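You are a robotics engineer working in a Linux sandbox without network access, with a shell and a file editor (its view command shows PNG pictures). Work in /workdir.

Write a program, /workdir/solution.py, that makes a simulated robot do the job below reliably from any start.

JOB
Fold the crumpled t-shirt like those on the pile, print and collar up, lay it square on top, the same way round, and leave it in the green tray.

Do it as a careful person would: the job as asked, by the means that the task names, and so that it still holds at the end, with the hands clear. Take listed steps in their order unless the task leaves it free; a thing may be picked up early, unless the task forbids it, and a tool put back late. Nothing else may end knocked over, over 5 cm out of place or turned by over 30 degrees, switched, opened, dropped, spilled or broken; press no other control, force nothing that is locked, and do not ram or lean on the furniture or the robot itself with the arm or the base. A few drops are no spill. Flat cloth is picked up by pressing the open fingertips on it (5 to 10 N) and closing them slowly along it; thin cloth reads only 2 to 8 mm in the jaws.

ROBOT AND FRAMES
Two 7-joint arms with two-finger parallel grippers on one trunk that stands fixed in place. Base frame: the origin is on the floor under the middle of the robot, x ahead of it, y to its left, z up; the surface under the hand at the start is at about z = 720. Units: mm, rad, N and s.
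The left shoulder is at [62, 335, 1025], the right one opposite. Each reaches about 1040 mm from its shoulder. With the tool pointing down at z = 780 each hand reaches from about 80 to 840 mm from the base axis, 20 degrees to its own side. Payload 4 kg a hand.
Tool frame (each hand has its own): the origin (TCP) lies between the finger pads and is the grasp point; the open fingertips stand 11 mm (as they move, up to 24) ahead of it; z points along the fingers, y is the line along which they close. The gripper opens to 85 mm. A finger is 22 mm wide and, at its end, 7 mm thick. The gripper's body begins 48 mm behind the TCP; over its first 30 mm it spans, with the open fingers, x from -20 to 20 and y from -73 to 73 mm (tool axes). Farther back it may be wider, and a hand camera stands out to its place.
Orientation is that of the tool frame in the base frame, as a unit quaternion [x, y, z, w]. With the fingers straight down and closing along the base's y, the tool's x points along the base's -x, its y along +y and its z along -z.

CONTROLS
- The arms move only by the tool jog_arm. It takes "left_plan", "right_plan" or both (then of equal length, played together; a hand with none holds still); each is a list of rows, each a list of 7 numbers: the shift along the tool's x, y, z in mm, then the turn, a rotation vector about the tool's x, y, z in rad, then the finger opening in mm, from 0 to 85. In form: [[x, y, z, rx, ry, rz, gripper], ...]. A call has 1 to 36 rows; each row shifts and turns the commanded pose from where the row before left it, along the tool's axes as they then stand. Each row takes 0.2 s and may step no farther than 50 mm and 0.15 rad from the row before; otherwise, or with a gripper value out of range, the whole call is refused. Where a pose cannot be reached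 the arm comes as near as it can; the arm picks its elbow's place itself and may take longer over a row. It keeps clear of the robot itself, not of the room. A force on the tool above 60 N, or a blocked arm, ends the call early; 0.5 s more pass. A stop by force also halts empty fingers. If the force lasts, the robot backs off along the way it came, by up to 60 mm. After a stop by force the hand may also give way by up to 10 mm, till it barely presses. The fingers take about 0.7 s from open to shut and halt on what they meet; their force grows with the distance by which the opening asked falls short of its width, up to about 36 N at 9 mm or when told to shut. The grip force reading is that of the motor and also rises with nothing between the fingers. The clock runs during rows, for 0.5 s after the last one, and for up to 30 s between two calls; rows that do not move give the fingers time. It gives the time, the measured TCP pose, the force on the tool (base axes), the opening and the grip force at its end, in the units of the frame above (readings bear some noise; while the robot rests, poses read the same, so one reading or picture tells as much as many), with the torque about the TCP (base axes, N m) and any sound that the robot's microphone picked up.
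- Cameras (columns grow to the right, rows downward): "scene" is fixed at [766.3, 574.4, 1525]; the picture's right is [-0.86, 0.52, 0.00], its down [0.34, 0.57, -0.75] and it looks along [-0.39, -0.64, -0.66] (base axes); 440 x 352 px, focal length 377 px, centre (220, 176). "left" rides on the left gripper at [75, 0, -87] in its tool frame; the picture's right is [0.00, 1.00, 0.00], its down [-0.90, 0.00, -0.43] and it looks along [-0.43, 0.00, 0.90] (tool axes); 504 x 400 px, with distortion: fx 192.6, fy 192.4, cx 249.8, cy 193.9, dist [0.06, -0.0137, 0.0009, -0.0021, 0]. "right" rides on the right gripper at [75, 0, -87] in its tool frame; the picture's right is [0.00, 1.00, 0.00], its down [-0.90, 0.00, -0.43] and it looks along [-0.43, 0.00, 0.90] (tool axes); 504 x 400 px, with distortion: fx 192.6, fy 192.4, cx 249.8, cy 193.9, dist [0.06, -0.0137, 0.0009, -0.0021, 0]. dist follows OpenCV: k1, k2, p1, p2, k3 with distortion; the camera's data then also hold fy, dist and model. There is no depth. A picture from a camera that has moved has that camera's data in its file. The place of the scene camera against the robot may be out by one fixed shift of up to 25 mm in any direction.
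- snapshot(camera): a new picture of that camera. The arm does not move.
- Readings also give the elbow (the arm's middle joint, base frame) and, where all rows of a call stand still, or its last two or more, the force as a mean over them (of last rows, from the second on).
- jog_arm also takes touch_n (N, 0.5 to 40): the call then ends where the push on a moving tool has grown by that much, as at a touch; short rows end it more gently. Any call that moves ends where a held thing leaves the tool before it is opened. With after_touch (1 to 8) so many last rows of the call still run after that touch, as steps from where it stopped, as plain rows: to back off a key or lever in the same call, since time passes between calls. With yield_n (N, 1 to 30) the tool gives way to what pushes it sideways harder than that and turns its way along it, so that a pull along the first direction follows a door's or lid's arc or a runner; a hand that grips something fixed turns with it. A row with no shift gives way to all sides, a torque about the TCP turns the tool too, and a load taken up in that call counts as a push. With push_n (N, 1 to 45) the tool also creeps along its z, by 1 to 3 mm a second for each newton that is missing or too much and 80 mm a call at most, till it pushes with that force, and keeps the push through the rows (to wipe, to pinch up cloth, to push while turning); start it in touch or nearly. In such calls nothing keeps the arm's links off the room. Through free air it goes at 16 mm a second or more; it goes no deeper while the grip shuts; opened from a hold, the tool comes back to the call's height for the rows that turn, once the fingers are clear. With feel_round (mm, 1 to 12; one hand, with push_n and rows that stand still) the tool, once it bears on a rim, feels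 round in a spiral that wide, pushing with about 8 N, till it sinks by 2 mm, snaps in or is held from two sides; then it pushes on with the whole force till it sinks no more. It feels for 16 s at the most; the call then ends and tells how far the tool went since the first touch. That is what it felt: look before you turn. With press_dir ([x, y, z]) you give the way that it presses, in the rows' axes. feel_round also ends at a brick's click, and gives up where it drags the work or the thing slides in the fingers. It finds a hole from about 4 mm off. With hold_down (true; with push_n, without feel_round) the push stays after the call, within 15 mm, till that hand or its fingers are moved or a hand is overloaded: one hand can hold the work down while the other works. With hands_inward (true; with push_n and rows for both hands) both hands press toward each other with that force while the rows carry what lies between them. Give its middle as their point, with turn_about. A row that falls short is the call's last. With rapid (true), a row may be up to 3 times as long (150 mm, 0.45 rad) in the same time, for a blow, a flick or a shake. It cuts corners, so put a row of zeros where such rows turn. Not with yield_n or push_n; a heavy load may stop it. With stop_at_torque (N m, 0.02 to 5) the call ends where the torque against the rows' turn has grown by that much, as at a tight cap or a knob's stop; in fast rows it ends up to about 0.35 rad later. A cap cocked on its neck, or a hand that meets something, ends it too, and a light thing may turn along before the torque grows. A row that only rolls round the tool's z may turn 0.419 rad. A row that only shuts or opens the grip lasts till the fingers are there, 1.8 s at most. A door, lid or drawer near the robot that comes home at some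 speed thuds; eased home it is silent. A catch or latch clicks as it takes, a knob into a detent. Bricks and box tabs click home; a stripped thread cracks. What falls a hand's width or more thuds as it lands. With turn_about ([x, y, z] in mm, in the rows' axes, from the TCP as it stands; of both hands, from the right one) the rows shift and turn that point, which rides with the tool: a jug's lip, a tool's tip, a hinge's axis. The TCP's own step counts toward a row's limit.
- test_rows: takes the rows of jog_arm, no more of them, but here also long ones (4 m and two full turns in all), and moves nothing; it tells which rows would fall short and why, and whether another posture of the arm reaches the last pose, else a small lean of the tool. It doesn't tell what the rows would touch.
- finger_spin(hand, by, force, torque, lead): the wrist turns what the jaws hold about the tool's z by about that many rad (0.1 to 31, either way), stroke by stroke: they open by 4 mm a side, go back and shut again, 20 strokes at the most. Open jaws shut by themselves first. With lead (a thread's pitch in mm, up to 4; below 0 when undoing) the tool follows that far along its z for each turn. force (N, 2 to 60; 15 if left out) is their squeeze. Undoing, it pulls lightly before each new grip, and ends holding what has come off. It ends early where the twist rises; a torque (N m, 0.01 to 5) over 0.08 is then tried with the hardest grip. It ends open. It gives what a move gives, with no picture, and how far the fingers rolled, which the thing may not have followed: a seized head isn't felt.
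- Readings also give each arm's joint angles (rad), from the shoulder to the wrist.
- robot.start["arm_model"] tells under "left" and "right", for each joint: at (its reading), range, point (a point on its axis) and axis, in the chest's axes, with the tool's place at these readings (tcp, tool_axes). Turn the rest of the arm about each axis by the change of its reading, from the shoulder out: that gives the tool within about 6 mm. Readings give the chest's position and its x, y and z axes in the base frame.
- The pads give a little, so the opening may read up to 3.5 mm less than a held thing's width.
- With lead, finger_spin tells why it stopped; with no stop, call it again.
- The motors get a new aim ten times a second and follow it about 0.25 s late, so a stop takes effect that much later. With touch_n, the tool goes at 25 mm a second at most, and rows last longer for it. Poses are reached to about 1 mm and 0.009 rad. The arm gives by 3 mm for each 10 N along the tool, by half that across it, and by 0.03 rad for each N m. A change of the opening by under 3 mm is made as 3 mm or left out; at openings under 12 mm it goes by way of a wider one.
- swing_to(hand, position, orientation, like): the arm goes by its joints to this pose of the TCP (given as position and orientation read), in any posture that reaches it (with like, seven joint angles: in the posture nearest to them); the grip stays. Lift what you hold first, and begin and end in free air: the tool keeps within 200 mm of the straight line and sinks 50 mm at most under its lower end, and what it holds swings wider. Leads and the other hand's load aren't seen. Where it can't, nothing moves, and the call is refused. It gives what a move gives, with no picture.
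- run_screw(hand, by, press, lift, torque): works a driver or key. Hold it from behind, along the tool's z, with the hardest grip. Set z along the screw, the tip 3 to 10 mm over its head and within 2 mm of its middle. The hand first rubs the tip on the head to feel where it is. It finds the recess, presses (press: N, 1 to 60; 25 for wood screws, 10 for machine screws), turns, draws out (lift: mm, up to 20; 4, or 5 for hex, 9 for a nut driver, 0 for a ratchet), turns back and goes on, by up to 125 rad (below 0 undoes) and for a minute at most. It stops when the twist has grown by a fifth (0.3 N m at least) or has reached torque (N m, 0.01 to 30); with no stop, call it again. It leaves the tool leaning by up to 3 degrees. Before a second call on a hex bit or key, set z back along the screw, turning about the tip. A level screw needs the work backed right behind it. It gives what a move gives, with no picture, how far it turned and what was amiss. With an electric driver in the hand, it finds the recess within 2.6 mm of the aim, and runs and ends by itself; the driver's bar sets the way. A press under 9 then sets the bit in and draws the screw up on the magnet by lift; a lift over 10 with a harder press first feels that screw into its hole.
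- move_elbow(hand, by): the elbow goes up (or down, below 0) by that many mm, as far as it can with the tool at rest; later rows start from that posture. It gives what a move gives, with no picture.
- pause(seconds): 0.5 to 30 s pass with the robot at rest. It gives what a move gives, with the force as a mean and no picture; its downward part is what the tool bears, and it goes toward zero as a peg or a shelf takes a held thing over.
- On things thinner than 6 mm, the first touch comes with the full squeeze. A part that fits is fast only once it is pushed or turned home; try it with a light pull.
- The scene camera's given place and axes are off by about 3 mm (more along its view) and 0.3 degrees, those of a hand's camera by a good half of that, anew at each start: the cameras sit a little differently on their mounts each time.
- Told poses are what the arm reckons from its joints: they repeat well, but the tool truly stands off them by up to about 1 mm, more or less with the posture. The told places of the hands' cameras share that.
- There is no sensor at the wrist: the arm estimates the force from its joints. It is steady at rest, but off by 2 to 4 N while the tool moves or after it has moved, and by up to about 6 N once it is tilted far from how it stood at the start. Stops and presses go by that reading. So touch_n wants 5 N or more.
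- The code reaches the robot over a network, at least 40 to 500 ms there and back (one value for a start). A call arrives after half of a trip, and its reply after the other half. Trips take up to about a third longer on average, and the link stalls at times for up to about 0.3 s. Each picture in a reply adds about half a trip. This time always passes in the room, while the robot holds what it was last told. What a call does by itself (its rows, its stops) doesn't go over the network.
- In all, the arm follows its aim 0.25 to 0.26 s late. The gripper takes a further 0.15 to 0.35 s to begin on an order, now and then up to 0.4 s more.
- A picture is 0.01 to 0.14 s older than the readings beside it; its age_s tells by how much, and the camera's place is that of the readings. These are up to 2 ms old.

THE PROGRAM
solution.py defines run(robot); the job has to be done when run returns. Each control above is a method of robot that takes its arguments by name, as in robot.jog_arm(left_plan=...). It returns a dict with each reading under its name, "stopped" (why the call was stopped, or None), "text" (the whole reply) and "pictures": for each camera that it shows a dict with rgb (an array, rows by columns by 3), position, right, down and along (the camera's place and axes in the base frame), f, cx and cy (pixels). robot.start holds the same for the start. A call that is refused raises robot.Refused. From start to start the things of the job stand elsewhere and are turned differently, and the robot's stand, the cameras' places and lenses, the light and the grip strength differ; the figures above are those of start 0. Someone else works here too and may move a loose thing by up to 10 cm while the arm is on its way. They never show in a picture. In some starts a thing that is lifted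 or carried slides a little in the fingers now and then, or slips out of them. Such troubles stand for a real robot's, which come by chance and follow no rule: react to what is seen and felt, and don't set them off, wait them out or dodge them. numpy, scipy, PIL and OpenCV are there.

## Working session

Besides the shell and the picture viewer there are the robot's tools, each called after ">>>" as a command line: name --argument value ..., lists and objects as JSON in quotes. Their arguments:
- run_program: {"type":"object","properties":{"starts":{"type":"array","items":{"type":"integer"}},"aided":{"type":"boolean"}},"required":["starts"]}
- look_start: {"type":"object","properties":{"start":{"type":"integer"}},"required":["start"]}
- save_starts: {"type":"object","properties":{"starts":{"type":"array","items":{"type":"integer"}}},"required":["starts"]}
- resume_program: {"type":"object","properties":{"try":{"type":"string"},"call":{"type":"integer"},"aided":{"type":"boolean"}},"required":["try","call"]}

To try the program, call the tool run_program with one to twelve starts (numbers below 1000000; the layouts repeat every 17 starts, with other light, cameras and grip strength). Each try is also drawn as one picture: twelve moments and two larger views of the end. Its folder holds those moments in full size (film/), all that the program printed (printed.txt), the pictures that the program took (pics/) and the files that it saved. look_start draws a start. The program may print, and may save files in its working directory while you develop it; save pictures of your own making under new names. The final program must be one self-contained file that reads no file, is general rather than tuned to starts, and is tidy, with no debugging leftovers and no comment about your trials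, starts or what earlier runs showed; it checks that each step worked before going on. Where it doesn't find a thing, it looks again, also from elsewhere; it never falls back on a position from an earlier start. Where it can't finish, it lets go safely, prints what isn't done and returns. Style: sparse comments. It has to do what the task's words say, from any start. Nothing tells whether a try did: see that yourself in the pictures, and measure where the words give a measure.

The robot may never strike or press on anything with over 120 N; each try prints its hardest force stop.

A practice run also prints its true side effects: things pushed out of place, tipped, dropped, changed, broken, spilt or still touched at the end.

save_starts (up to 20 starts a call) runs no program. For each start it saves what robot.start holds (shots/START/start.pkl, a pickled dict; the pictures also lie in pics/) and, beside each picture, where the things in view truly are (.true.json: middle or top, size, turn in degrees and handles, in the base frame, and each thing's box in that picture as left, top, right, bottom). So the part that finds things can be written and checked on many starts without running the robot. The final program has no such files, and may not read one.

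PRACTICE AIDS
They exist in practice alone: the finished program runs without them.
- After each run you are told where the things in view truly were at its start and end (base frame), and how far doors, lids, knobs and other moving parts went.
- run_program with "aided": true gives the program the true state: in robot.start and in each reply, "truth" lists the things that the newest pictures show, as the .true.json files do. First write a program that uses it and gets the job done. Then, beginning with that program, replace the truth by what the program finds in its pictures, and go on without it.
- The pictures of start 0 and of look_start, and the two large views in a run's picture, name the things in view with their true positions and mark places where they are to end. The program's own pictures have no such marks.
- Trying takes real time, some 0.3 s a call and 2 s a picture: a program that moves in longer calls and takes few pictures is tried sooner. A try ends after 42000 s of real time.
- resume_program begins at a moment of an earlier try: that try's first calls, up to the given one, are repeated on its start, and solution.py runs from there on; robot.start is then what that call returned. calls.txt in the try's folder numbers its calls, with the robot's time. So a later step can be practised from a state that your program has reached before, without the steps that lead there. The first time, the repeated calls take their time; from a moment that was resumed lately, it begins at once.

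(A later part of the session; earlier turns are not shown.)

View /workdir/w/a.png

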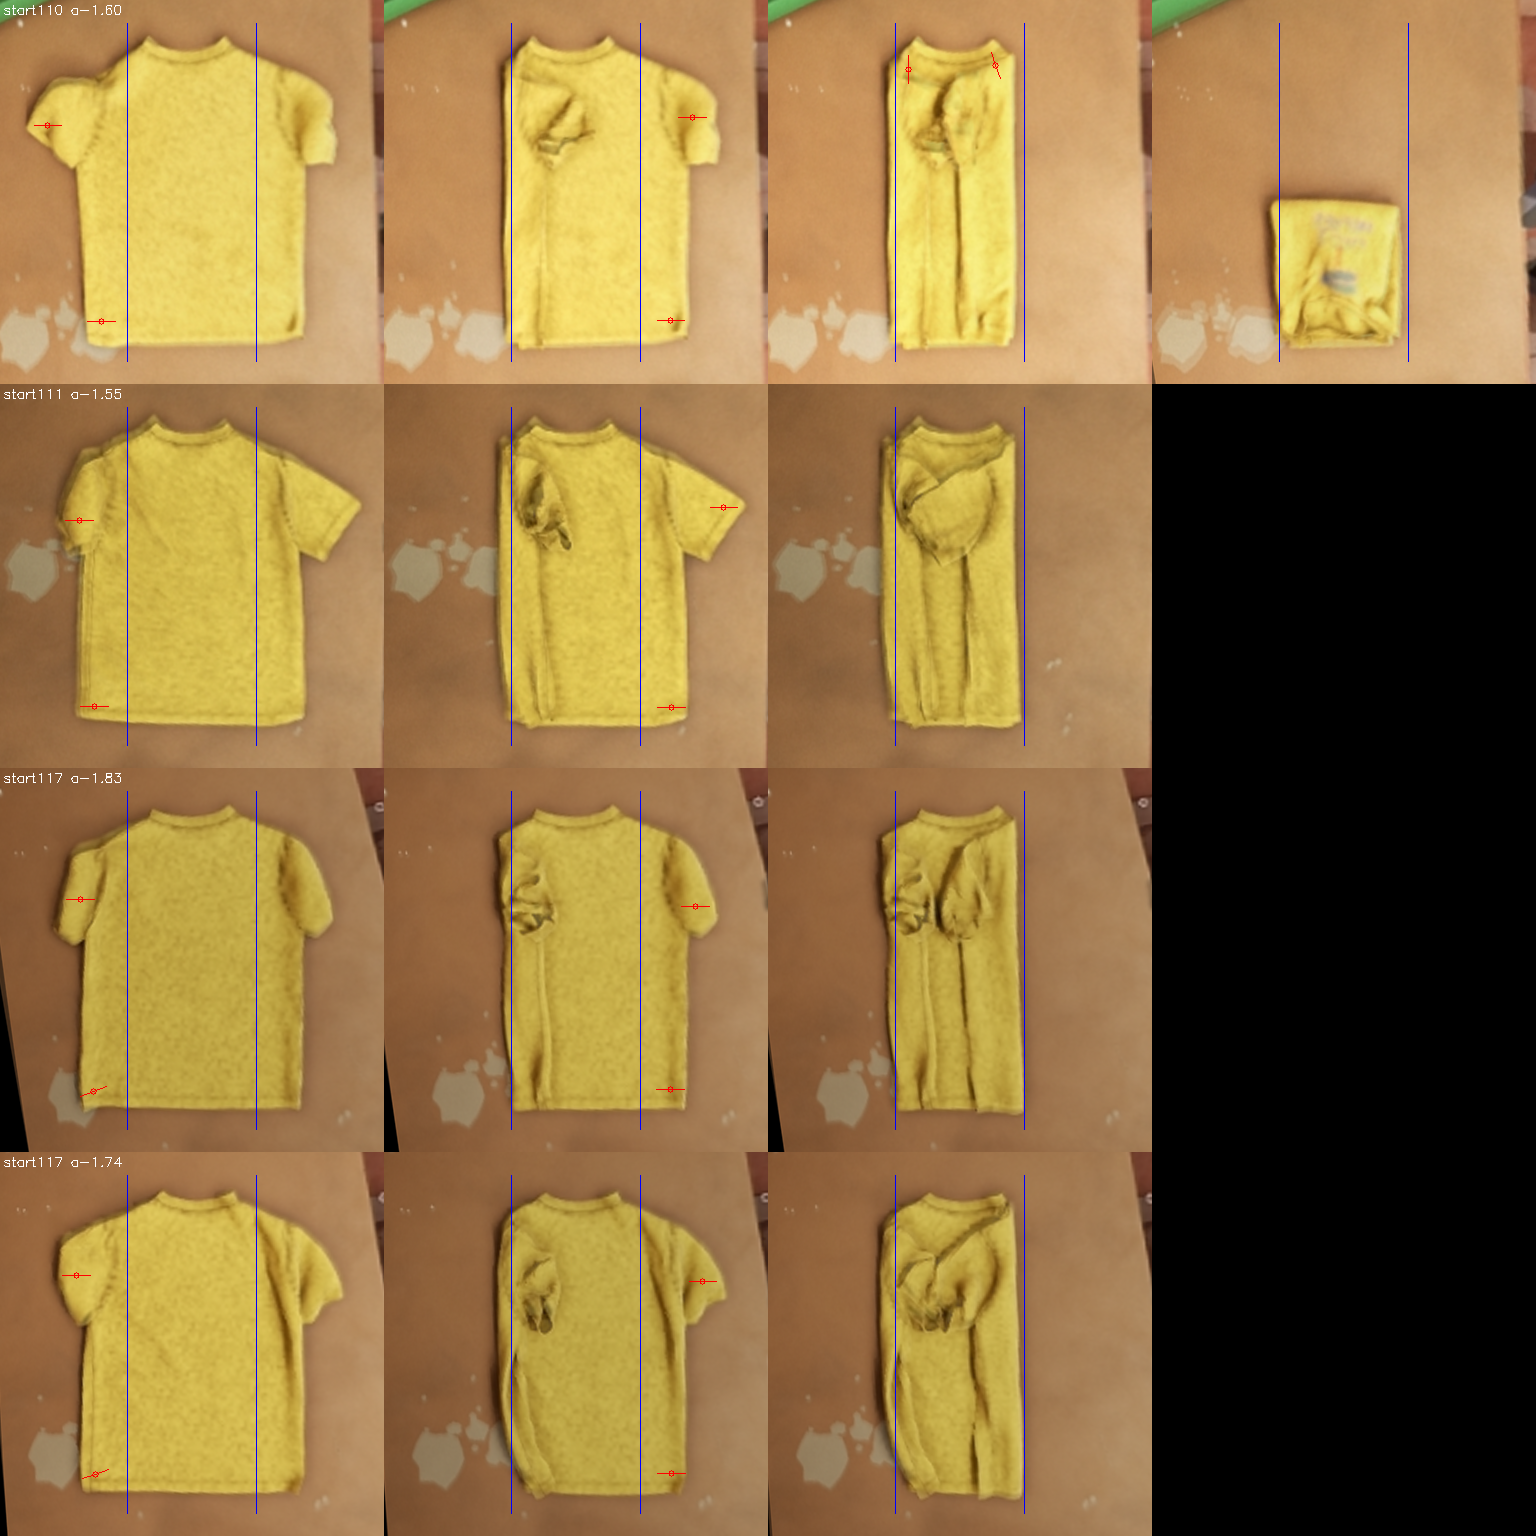

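View /workdir/w/b.png

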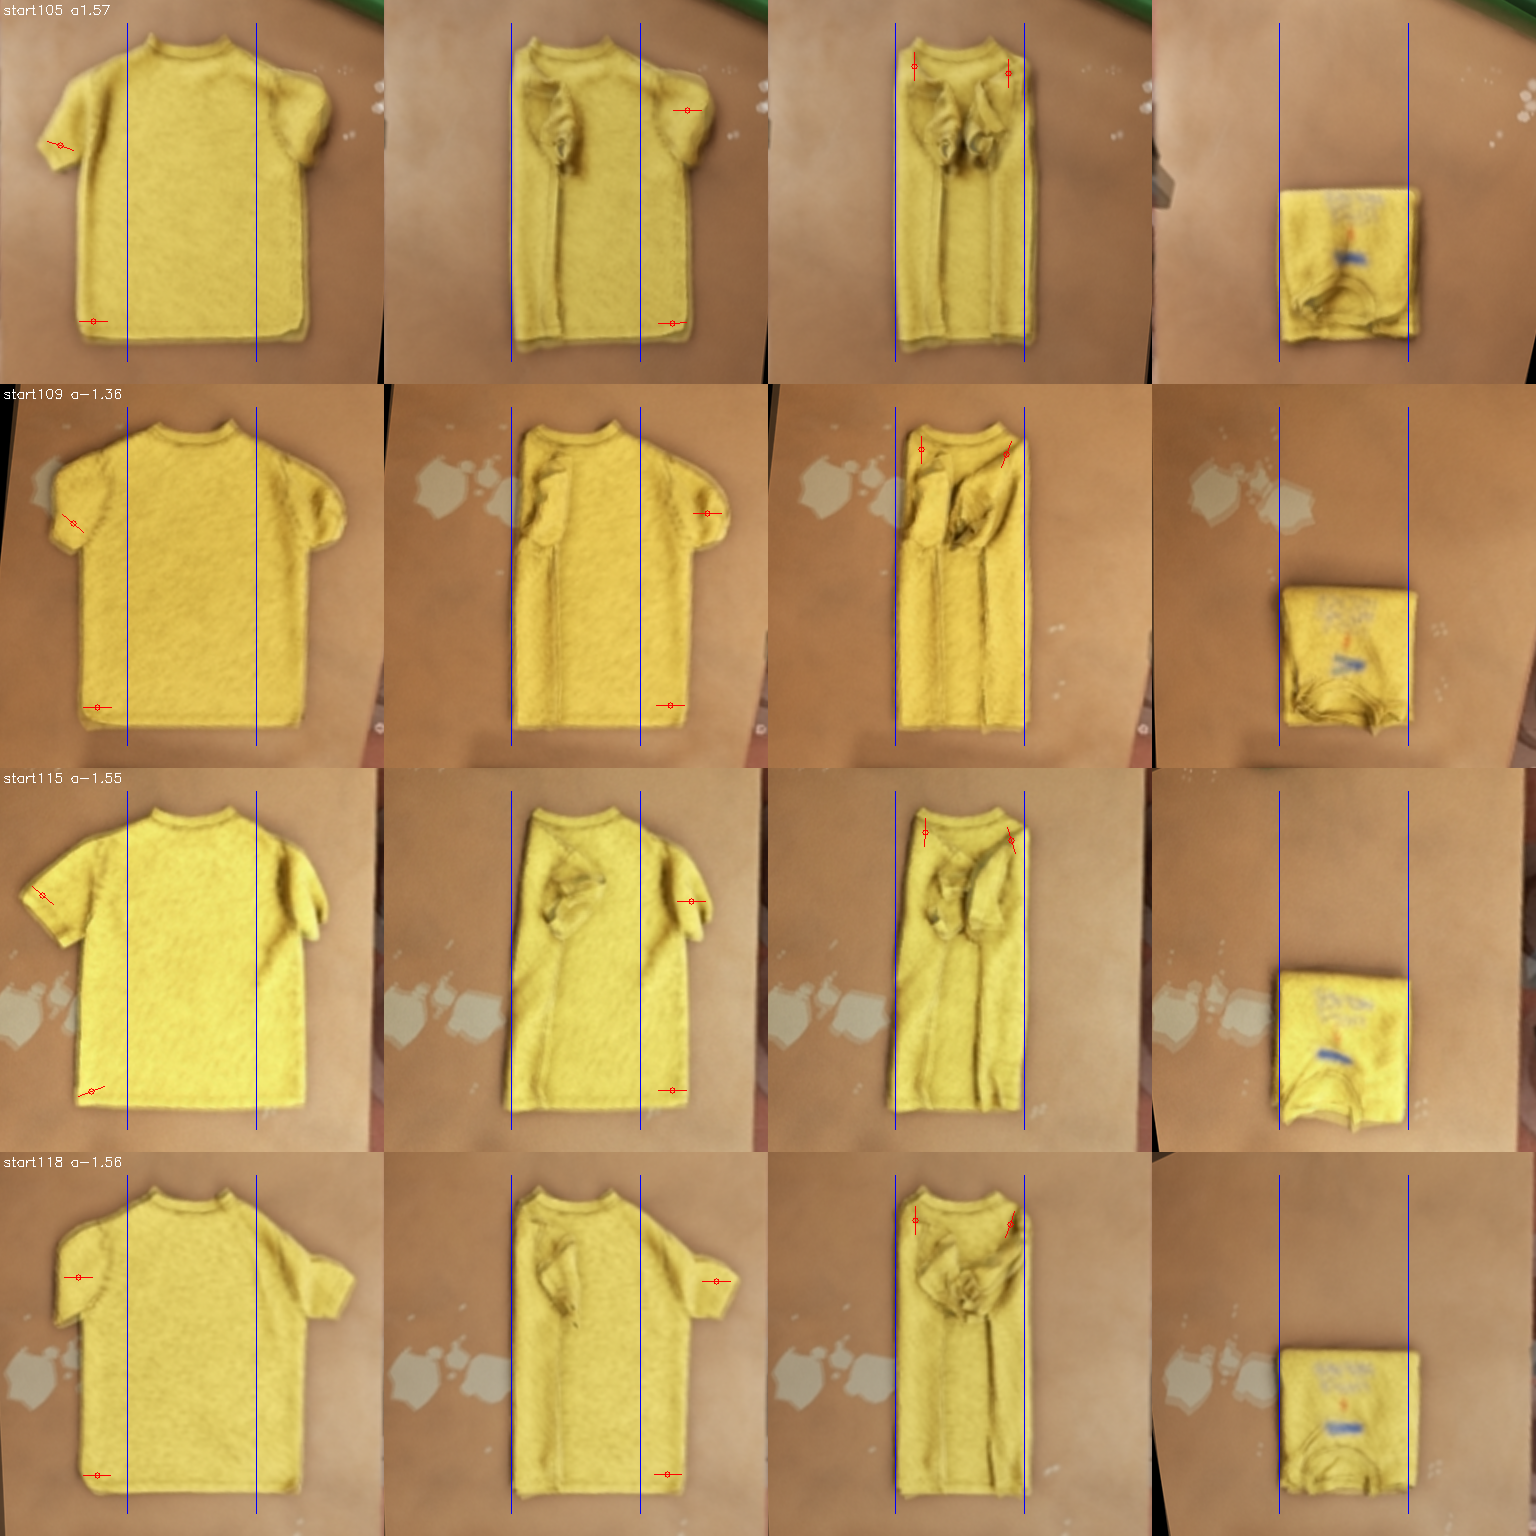

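```bash
cd /workdir; ls; wc -l src/*; cat src/a_base.py
```

```text
build.py
old
pics
runs
shots
solution.py
src
start0
w
  300 src/a_base.py
  256 src/b_sight.py
  162 src/c_shirt.py
  223 src/d_plan.py
   37 src/debug.py
  456 src/e_job.py
 1434 total
"""Spread a crumpled t-shirt on the table, fold it like those on the pile and lay it on top."""
import contextlib
import itertools
import math

import cv2
import numpy as np
from scipy import ndimage
from scipy.spatial.transform import Rotation

HANDS = ('left', 'right')
SIDE = {'left': 1, 'right': -1}
SHOULDER = {'left': np.array([62.0, 335, 1025]), 'right': np.array([62.0, -335, 1025])}
UPPER_ARM, FOREARM = 420.6, 314.5
LINK_RADII = [56] * 9 + [70, 66, 62, 56, 52, 50, 50, 50, 50]
TIP = 24.0          # shut fingertips ahead of the TCP
HAND = 334.0        # shut fingertips ahead of the wrist
TABLE = 720.0
TWIST = 2.72        # how far the last joint may be turned


class Trouble(Exception):
    """A step did not work."""


class NoWay(Trouble):
    """The hands cannot make a move; nothing has been touched."""


class Halted(Trouble):
    """The robot ended a move short of its goal."""


def unit(v):
    return np.divide(v, max(math.hypot(*v), 1e-9))


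def heading(angle):
    return np.array([np.cos(angle), np.sin(angle)])


def angle_of(v):
    return float(np.arctan2(v[1], v[0]))


def left_of(v):
    return np.array([-v[1], v[0]])


def frame_of(way):
    """Rows: this way and the way to its left."""
    return np.array([way, left_of(way)])


def wrap(angle):
    return (angle + np.pi) % (2 * np.pi) - np.pi


def dist(a, b):
    return math.dist(np.ravel(a), np.ravel(b))


# ---------------------------------------------------------------- arms
# A pose is [x, y, z of the fingertips, yaw, lean x, lean y, opening]. The yaw is the heading of the
# camera's side of the hand; the lean is the way the fingers point off the vertical, in rad.

def pose(xy, z, yaw, lean=(0, 0), gap=0):
    return np.array([xy[0], xy[1], z, yaw, lean[0], lean[1], gap], float)


FAST, CARRY = 110, 80       # mm a row
PARK = {hand: pose((470, 400 * SIDE[hand]), 1040, 0, gap=85) for hand in HANDS}


def altered(p, shift=(0, 0), up=0, turn=0, lean=(0, 0), gap=None):
    q = p + [shift[0], shift[1], up, turn, lean[0], lean[1], 0]
    if gap is not None:
        q[6] = gap
    return q


def axes(p):
    c, s = np.cos(p[3]), np.sin(p[3])
    return cv2.Rodrigues(np.array([p[5], -p[4], 0.0]))[0] @ [[c, s, 0], [s, -c, 0], [0, 0, -1]]


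def pointing(p):
    tilt = np.hypot(p[4], p[5])
    return np.append(p[4:6] * np.sinc(tilt / np.pi), -np.cos(tilt))


def skeleton(hand, p):
    """Shoulder, raised elbow, wrist and fingertips."""
    shoulder, wrist = SHOULDER[hand], p[:3] - HAND * pointing(p)
    span = min(dist(wrist, shoulder), UPPER_ARM + FOREARM - 1)
    way = unit(wrist - shoulder)
    along = (UPPER_ARM ** 2 - FOREARM ** 2 + span ** 2) / (2 * span)
    rise = np.sqrt(max(UPPER_ARM ** 2 - along ** 2, 0))
    return np.array([shoulder, shoulder + along * way + rise * unit([0, 0, 1] - way[2] * way), wrist, p[:3]])


def camera_of(p):
    return p[:3] + axes(p) @ (80, 0, -111)


def reachable(hand, p):
    shoulder, elbow, wrist, tip = skeleton(hand, p)
    bend = np.arccos(np.clip(unit(wrist - elbow) @ unit(tip - wrist), -1, 1))
    return 275 < dist(wrist, shoulder) < 708 and bend < 1.92 and camera_of(p)[2] > TABLE + 70


def hand_for(xy):
    return 'left' if xy[1] > 0 else 'right'


def outward(hand, xy):
    return unit(np.asarray(xy)[:2] - SHOULDER[hand][:2])


def facing(xy):
    """The way both arms together face to work at a place."""
    return unit(np.add(xy, [300, 0]))


def leaned(hand, p, level=False):
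    """The pose with the least added lean that the arm reaches. A `level` lean keeps both fingertips as low."""
    way = outward(hand, p)
    if dist(skeleton(hand, p)[2], SHOULDER[hand]) < 300:
        way = -way
    if level:
        way = np.sign(way @ heading(p[3])) * heading(p[3])
    for tilt in np.arange(0, 0.75 if level else 1.25, 0.03):
        q = altered(p, lean=tilt * way)
        if reachable(hand, q):
            return q
    raise Trouble(f'the {hand} hand does not reach {np.round(p[:3])}')


def twist(hand, xy, yaw):
    """How far the last joint is from the middle of its range."""
    return abs(yaw - angle_of(outward(hand, xy)))


def balls(hand, p):
    """Centres and radii of balls that cover an arm with its gripper and camera."""
    shoulder, elbow, wrist, tip = skeleton(hand, p)
    knuckle = 22 + p[6] / 7
    on_hand = np.array([(0, y, -z, 39) for y in (knuckle, -knuckle) for z in (75, 115)] + [(0, 0, -z, 50) for z in (165, 205, 250, 290)]
                       + [(84, y, -111, 27) for y in (-25, 0, 25)] + [(0, y * p[6] / 2, -15, 18) for y in (1, -1)])
    links = np.vstack([np.linspace(shoulder, elbow, 9), np.linspace(elbow, wrist, 9)])
    return np.vstack([links, tip + on_hand[:, :3] @ axes(p).T]), np.concatenate([LINK_RADII, on_hand[:, 3]])


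def arm_gap(poses):
    """Room between the two arms."""
    (left, left_radii), (right, right_radii) = (balls(hand, poses[hand]) for hand in HANDS)
    return float((np.linalg.norm(left[:, None] - right, axis=2) - left_radii[:, None] - right_radii).min())


def settled(poses, firm=None, room=3):
    """Both hands' poses, leaned as far as reach and the room between the arms demand. A firm hand does not give way."""
    line, side = unit(poses['left'][:2] - poses['right'][:2]), left_of(facing((poses['left'][:2] + poses['right'][:2]) / 2))
    for apart in (unit(line + 0.8 * side), line, side):
        with contextlib.suppress(Trouble):
            for tilt in np.arange(0, 0.7, 0.03):
                tried = {hand: leaned(hand, altered(poses[hand], lean=-SIDE[hand] * (hand != firm) * tilt * apart)) for hand in HANDS}
                if arm_gap(tried) > room:
                    return tried
    if firm:
        return settled(poses, None, room)
    raise Trouble('the arms would meet or not reach')


def between(a, b, step, turn):
    """Evenly spaced poses from a to b."""
    rows = 1
    for hand in b:
        swing = dist(a[hand][3:6], b[hand][3:6])
        rows = max(rows, int(np.ceil((dist(a[hand][:3], b[hand][:3]) + TIP * swing) / step)), int(np.ceil(swing / turn)))
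    return [{hand: a[hand] + (b[hand] - a[hand]) * k / rows for hand in b} for k in range(1, rows + 1)]


def route(start, legs, firm, room, haste):
    """The rows of each leg. A leg is a pace in mm a row and the poses of the hands that move."""
    for pace, goal in legs:
        goal = {**start, **goal}
        yield [settled(row, firm, room) for row in between(start, goal, haste * pace, haste * 0.34)]
        start = goal


class Arms:
    def __init__(self, robot):
        self.robot, self.state, self.at = robot, robot.start, {}
        for hand in HANDS:
            roll = self.state[hand + '_joint angles'][6]
            self.at[hand] = self.measured(hand, -SIDE[hand] * roll, min(85, self.width(hand)))

    def width(self, hand):
        return self.state[hand + '_width']

    def squeeze(self, hand):
        return self.state[hand + '_grip_force']

    def wait(self):
        self.state = self.robot.pause(seconds=0.5)

    def force(self, hand):
        return np.array(self.state[hand + '_contact_force'])

    def measured(self, hand, near_yaw, gap):
        frame = Rotation.from_quat(self.state[hand + '_orientation']).as_matrix()
        z = frame[:, 2]
        lean = unit(z[:2]) * np.arccos(np.clip(-z[2], -1, 1))
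        x = Rotation.from_rotvec([-lean[1], lean[0], 0]).apply(frame[:, 0])
        tip = self.state[hand + '_position'] + TIP * z
        return pose(tip, tip[2], near_yaw + wrap(angle_of(x) - near_yaw), lean, gap)

    def raise_elbows(self):
        for hand in HANDS:
            elbow = skeleton(hand, self.at[hand])[1]
            sag = float(elbow[2] - self.state[hand + '_elbow'][2])
            if dist(elbow, self.state[hand + '_elbow']) > 75 and sag > 5:
                with contextlib.suppress(self.robot.Refused):
                    self.state = self.robot.move_elbow(hand=hand, by=sag)
                    log('ELBOW', hand, sag); log_move(self, [self.at], {})  #D

    def right_shoulders(self):
        """Park the empty hands and swing an arm whose shoulder has turned over back to the usual posture."""
        over = [hand for hand in HANDS if np.abs(self.state[hand + '_joint angles'])[[0, 2]].max() > 2.1
                or self.state[hand + '_joint angles'][1] < -0.4]
        for hand in over:
            self.go((FAST, PARK))
            azimuth = angle_of(outward(hand, PARK[hand]))
            like = [-SIDE[hand] * azimuth, 0.3, 0, 1.5, 0, 1.3, SIDE[hand] * azimuth]
            with contextlib.suppress(self.robot.Refused):
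                self.state = self.robot.swing_to(hand=hand, position=list(map(float, self.state[hand + '_position'])),
                                                 orientation=list(map(float, self.state[hand + '_orientation'])), like=like)
                log('SWING', hand); log_move(self, [self.at], {})  #D
        return bool(over)

    def approach(self, poses):
        """Bring the empty hands to these poses, in the elbow-up posture that the plans assume."""
        self.go((FAST, poses))
        if self.right_shoulders():
            self.go((FAST, poses))
        self.raise_elbows()

    def go(self, *legs, firm=None):
        """Follow the legs; where the robot halts to keep its arms apart, go on in shorter steps and with more room."""
        for room, haste in ((3, 1), (15, 0.4), (35, 0.25)):
            rows = list(route(self.at, legs, firm, room, haste))
            try:
                return self.play(sum(rows, []), rapid=True)
            except Halted:
                log('HALTED')  #D
                misses = [min(sum(dist(row[hand][:3], self.at[hand][:3]) for hand in HANDS) for row in leg) for leg in rows]
                legs = legs[np.argmin(misses):]
                self.raise_elbows()
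        raise Trouble('the arms do not get to their places')

    def play(self, rows, pressing=False, tolerant=False, **options):
        step, turn = (140, 0.43) if options.get('rapid') else (46, 0.14)
        track = []
        for row in rows:
            track += between(track[-1] if track else self.at, row, step, turn)
        for first in range(0, len(track), 36):
            self._jog(track[first:first + 36], pressing, tolerant or 'touch_n' in options, options)

    def _jog(self, track, pressing, tolerant, options):
        plans = {}
        for hand in track[0]:
            poses = [self.at[hand]] + [row[hand] for row in track]
            frames = [axes(p) for p in poses]
            tcps = [p[:3] - TIP * f[:, 2] for p, f in zip(poses, frames)]
            plans[hand + '_plan'] = [
                [*(frames[i].T @ (tcps[i + 1] - tcps[i])).tolist(),
                 *Rotation.from_matrix(frames[i].T @ frames[i + 1]).as_rotvec().tolist(),
                 float(np.clip(poses[i + 1][6], 0, 85))] for i in range(len(track))]
        try:
            self.state = self.robot.jog_arm(**plans, **options)
        except self.robot.Refused as refusal:
            raise Trouble(f'a move was refused: {refusal}')
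        log_move(self, track, options)  #D
        short = False
        for hand, goal in track[-1].items():
            nearest = min([self.at[hand]] + [row[hand] for row in track],
                          key=lambda p: dist(axes(p), Rotation.from_quat(self.state[hand + '_orientation']).as_matrix()))
            now = self.measured(hand, nearest[3], goal[6])
            miss = dist(now[:3], goal[:3]) + 100 * dist(now[3:6], goal[3:6])
            short |= miss > 25
            self.at[hand] = now if self.state['stopped'] or miss > (25 if pressing else 7) else goal
        if self.state['stopped'] and not tolerant:
            raise Trouble(f"a move was {self.state['stopped']}")
        if short and not tolerant:
            raise Halted('a pose is out of reach')

    def picture(self, camera):
        reply = self.robot.snapshot(camera=camera)
        log_snap(camera, reply)  #D
        return reply['pictures'][camera]
```

```bash
cd /workdir; cat src/b_sight.py
```

```text
# ---------------------------------------------------------------- sight
# Pictures are turned into maps of level planes: rows along x, columns along y.

CELL = 2.0
ORIGIN = np.array([100.0, -1150.0])
GRID = np.stack(np.meshgrid(np.arange(520), np.arange(1150), indexing='ij'), -1) * CELL + ORIGIN
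FAR, RIGHT = 900.0, -570.0      # nothing is moved nearer to the walls than this
RIM = {'basket': TABLE + 45, 'tray': TABLE + 60}
FINGER_OUTLINE = [(0, 400), (0, 322), (45, 282), (90, 280), (112, 264), (148, 222), (168, 215), (184, 218),
                  (190, 250), (164, 306), (170, 338), (198, 316), (250, 316), (250, 400)]


def sample(chart, points):
    index = np.round((np.asarray(points) - ORIGIN) / CELL).astype(int)
    return chart[np.clip(index[..., 0], 0, chart.shape[0] - 1), np.clip(index[..., 1], 0, chart.shape[1] - 1)]


def painted(polygon):
    chart = np.zeros(GRID.shape[:2], np.uint8)
    cv2.fillPoly(chart, [np.round((polygon - ORIGIN) / CELL * 16).astype(np.int32)[:, ::-1]], 1, shift=4)
    return chart > 0


def depth_in(mask):
    """Distance to the edge of a mask, positive inside."""
    inside, outside = (cv2.distanceTransform(m.astype(np.uint8), cv2.DIST_L2, 5) for m in (mask, ~mask))
    return CELL * np.clip(np.where(mask, inside - 0.5, 0.5 - outside), -1e3, 1e3)


def opened(mask, mm):
    size = int(mm / CELL) | 1
    return cv2.morphologyEx(mask.astype(np.uint8), cv2.MORPH_OPEN, cv2.getStructuringElement(cv2.MORPH_ELLIPSE, (size, size))) > 0


def closed(mask, mm):
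    return ~opened(~mask, mm)


def blurred(chart, mm):
    return cv2.GaussianBlur(chart, (0, 0), mm / CELL)


def area(mask):
    return float(mask.sum()) * CELL ** 2


def middle_of(mask):
    return GRID[mask].mean(0)


def outline(mask):
    """Edge of the largest patch, counter-clockwise; None without one."""
    contours, _ = cv2.findContours(mask.astype(np.uint8), cv2.RETR_EXTERNAL, cv2.CHAIN_APPROX_NONE)
    if not contours:
        return None
    points = max(contours, key=cv2.contourArea)[:, 0, ::-1] * CELL + ORIGIN
    return points if cv2.contourArea(points.astype(np.float32), True) > 0 else points[::-1]


def patch(mask):
    edge = outline(mask)
    return mask if edge is None else painted(edge)


def hull(mask):
    edge = outline(mask)
    return mask if edge is None else painted(cv2.convexHull(edge.astype(np.float32))[:, 0])


class View:
    """One picture of a hand's camera, taken with open fingers, sorted into kinds of surface."""

    def __init__(self, picture):
        self.camera, self.level, self.grid = picture, None, None
        rgb = cv2.GaussianBlur(np.asarray(picture['rgb'], np.float32), (0, 0), 0.7)
        logs = np.log(rgb + 4)
        red, yellow = logs[..., 0] - logs[..., 1], logs[..., 1] - logs[..., 2]
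        seen = np.ones(red.shape, np.uint8)
        fingers = np.array(FINGER_OUTLINE)
        cv2.fillPoly(seen, [fingers, fingers * [-1, 1] + [498, 0]], 0)
        seen[310:, -8:] = 0
        wood = (seen > 0) & (red > 0.12) & (red < 0.65) & (yellow > 0.2) & (np.abs(yellow - red - 0.15) < 0.3)
        if wood.mean() > 0.05:
            red += np.clip(0.4 - np.median(red[wood]), -0.02, 0.14)
            yellow += np.clip(0.5 - np.median(yellow[wood]), -0.02, 0.16)
        lit = rgb.max(2) > 22
        cloth = np.minimum.reduce([yellow - 0.17 - 1.8 * red, yellow - 0.57, 2 * red + 0.1])
        self.layers = {
            'seen': seen - 0.5,
            'cloth': np.where(lit, cloth, -0.3),
            'tray': np.where(lit, np.minimum(-0.15 - red, yellow - 0.2), -0.3),
            'basket': np.where(lit, np.minimum(0.05 - yellow, -0.03 - red), -0.3),
            'wood': np.where(lit, np.minimum(red - 0.1, yellow - np.maximum(0.2, 1.15 * red - 0.15)), -0.3),
            'yellow': yellow,
            'light': logs[..., 1]}

    def pixels(self, points, z):
        c = self.camera
        frame = np.array([c['right'], c['down'], c['along']], np.float32)
        rays = (points - c['position'][:2]).astype(np.float32) @ frame[:, :2].T + np.float32(z - c['position'][2]) * frame[:, 2]
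        x, y = (rays[..., i] / np.maximum(rays[..., 2], 1) for i in (0, 1))
        k1, k2, p1, p2, fx, fy, cx, cy = np.float32([*c['dist'][:4], c['f'], c['fy'], c['cx'], c['cy']])
        r = np.minimum(x * x + y * y, 3.5)
        bulge = 1 + k1 * r + k2 * r * r
        return ((x * bulge + 2 * p1 * x * y + p2 * (r + 2 * x * x)) * fx + cx,
                np.where(r < 3.2, (y * bulge + p1 * (r + 2 * y * y) + 2 * p2 * x * y) * fy + cy, np.float32(-9)))

    def read(self, layer, pixels):
        return cv2.remap(self.layers[layer].astype(np.float32), *pixels, cv2.INTER_LINEAR, borderValue=-1)

    def chart(self, layer, z):
        if z != self.level:
            self.level, self.grid = z, self.pixels(GRID, z)
        return self.read(layer, self.grid)

    def mask(self, layer, z):
        return (self.chart(layer, z) > 0) & (self.chart('seen', z) > 0.4)


def agreed(views, layer, z):
    """Where all views that see a place show this surface there."""
    some = np.any([view.mask(layer, z) for view in views], 0)
    return some & np.all([view.mask(layer, z) | ~view.mask('seen', z) for view in views], 0)


def cloth_in(views, z, within):
    """The largest piece of cloth within a region, with its dark folds filled in."""
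    return patch(opened(closed(agreed(views, 'cloth', z) & within, 22), 8))


def container(views, kind):
    """Footprint of the basket or the tray; None if it is not in view."""
    top, foot = (hull(opened(np.any([view.mask(kind, z) for view in views], 0), 5)) for z in (RIM[kind], TABLE))
    return top & foot if area(top & foot) > 9000 else None


def table_top(views, things):
    """The table, from its near edge and from where its colour or brightness breaks off on the left."""
    x, y = GRID[:, 0, 0], GRID[0, :, 1]
    known = np.any([view.mask('seen', TABLE) for view in views], 0)
    top = np.any([view.mask(layer, TABLE) for view in views for layer in ('wood', 'cloth', 'tray', 'basket')], 0)
    gaps, nearest = ndimage.distance_transform_edt(~known, return_indices=True)
    top = patch(opened(closed(top[tuple(nearest)], 24) & (gaps * CELL < 70), 60))
    near = np.median(x[top.argmax(0)][np.abs(y) < 450])
    rows = (x > max(near + 30, 340)) & (x < 800)
    light = np.percentile(views[0].chart('light', TABLE)[rows], 70, axis=0)
    ends = (top[rows].mean(0) < 0.3) | (np.roll(light, 6) - light > 0.25)
    taken = y[things.any(0)]
    left, right = y[ends & (y > taken.max() + 110)].min(initial=y[-1]), min(RIGHT, taken.min())
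    return (GRID[..., 0] > near) & (GRID[..., 0] < FAR) & (GRID[..., 1] < left) & (GRID[..., 1] > right)


class Box:
    """The smallest rectangle round a mask; `way` runs along its longer side."""

    def __init__(self, mask):
        centre, size, degrees = cv2.minAreaRect(outline(mask).astype(np.float32))
        self.centre, self.size = np.array(centre), np.sort(size)[::-1] + CELL
        self.way = heading(np.radians(degrees + 90 * (size[1] > size[0])))

    def offset(self, centre, way):
        """How far it is from this place and way round, in mm."""
        return max(dist(self.centre, centre), 100 * abs(self.way @ left_of(way)))


def print_marks(views, mask, z):
    """How much bluer than the cloth each place within the mask is."""
    inner = depth_in(mask) > 12
    total, count = np.zeros(mask.shape), np.zeros(mask.shape)
    for view in views:
        yellow, seen = view.chart('yellow', z), view.mask('seen', z) & inner
        if seen.any():
            total += seen * (np.median(yellow[seen]) - yellow)
            count += seen
    return total / np.maximum(count, 1)


def print_bar(marks):
    """Middle of the solid bar under the collar; None if it does not show."""
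    solid = blurred(marks, 4)
    if solid.max() < 0.5:
        return None
    labels, _ = ndimage.label(solid > 0.6 * solid.max())
    return middle_of(labels == labels.flat[solid.argmax()])


def spots_round(centre, way, length, width):
    """A rectangular grid of places."""
    return centre + np.stack(np.mgrid[-length / 2:length / 2:CELL, -width / 2:width / 2:CELL], -1) @ frame_of(way)


def relief(views, spots):
    """Heights of the cloth over a grid of places: where its grain looks alike in two views."""
    def grain(view, z):
        light = view.read('light', view.pixels(spots, z))
        light = blurred(light, 1.2) - blurred(light, 6)
        return light / np.sqrt(blurred(light ** 2, 4.5) + 1e-6)

    heights = TABLE + np.arange(20, 120, 2)
    return heights[np.argmax([blurred(grain(views[0], z) * grain(views[1], z), 9) for z in heights], 0)]


class Bundle:
    """A folded shirt, print up: centre, way to the collar, length and width."""

    def __init__(self, views, mask, z, way=None):
        self.mask, self.z, self.edge = mask, z, outline(mask)
        marks = print_marks(views, mask, z)
        self.bar = print_bar(marks)
        if self.bar is None:
            raise Trouble('no print shows on the folded shirt')
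        if way is None:
            offsets = GRID[mask] - self.bar
            lettering = np.clip(marks[mask] - 0.12, 0, 0.3) * (np.linalg.norm(offsets, axis=1) > 22)
            way = -lettering @ offsets
            self.hint = way  #D
        self.way = heading(min(angle_of(way) + np.radians(np.arange(-40, 40.1, 0.5)), key=self.unevenness))
        low, high = self.extent(self.way)
        self.size, self.centre = high - low, (low + high) / 2 @ frame_of(self.way)
        self.length, self.width = self.size

    def local(self, points):
        return (points - self.centre) @ frame_of(self.way).T

    def extent(self, way):
        return np.percentile(self.edge @ frame_of(way).T, (4, 96), axis=0)

    def unevenness(self, angle):
        """How far the edge runs from the two sides and the folded end of its rectangle."""
        way = heading(angle)
        along, across = self.edge @ way, self.edge @ left_of(way)
        (back, right), (_, left) = self.extent(way)
        return np.minimum(np.abs([along - back, across - right, across - left]).min(0), 15).mean()

    def overhang(self, edge):
        """How far an edge reaches beyond the rectangle of this one."""
        return float((np.abs(self.local(edge)) - self.size / 2).max())

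    def grips(self):
        """Grips at the two corners of the folded end."""
        along, across = self.local(self.edge).T
        corners = np.array([-1, 1]) * (self.width / 2 - 20)
        back = np.mean([along[np.abs(across - corner) < 10].min() for corner in corners])
        return [Grip(self.centre + (back, corner) @ frame_of(self.way), self.way, 30, swivel=0) for corner in corners]


def pile_in(views, tray):
    """The uppermost shirt in the tray, with whatever hangs from it."""
    def cloth_at(z):
        mask = cloth_in(views, z, depth_in(tray) > -30)
        if area(mask) < 12000:
            raise Trouble('no pile shows in the tray')
        return mask

    z = np.percentile(relief(views, spots_round(middle_of(cloth_at(RIM['tray'])), (1, 0), 100, 100)), 70)
    return Bundle(views, cloth_at(z - 4), z)
```

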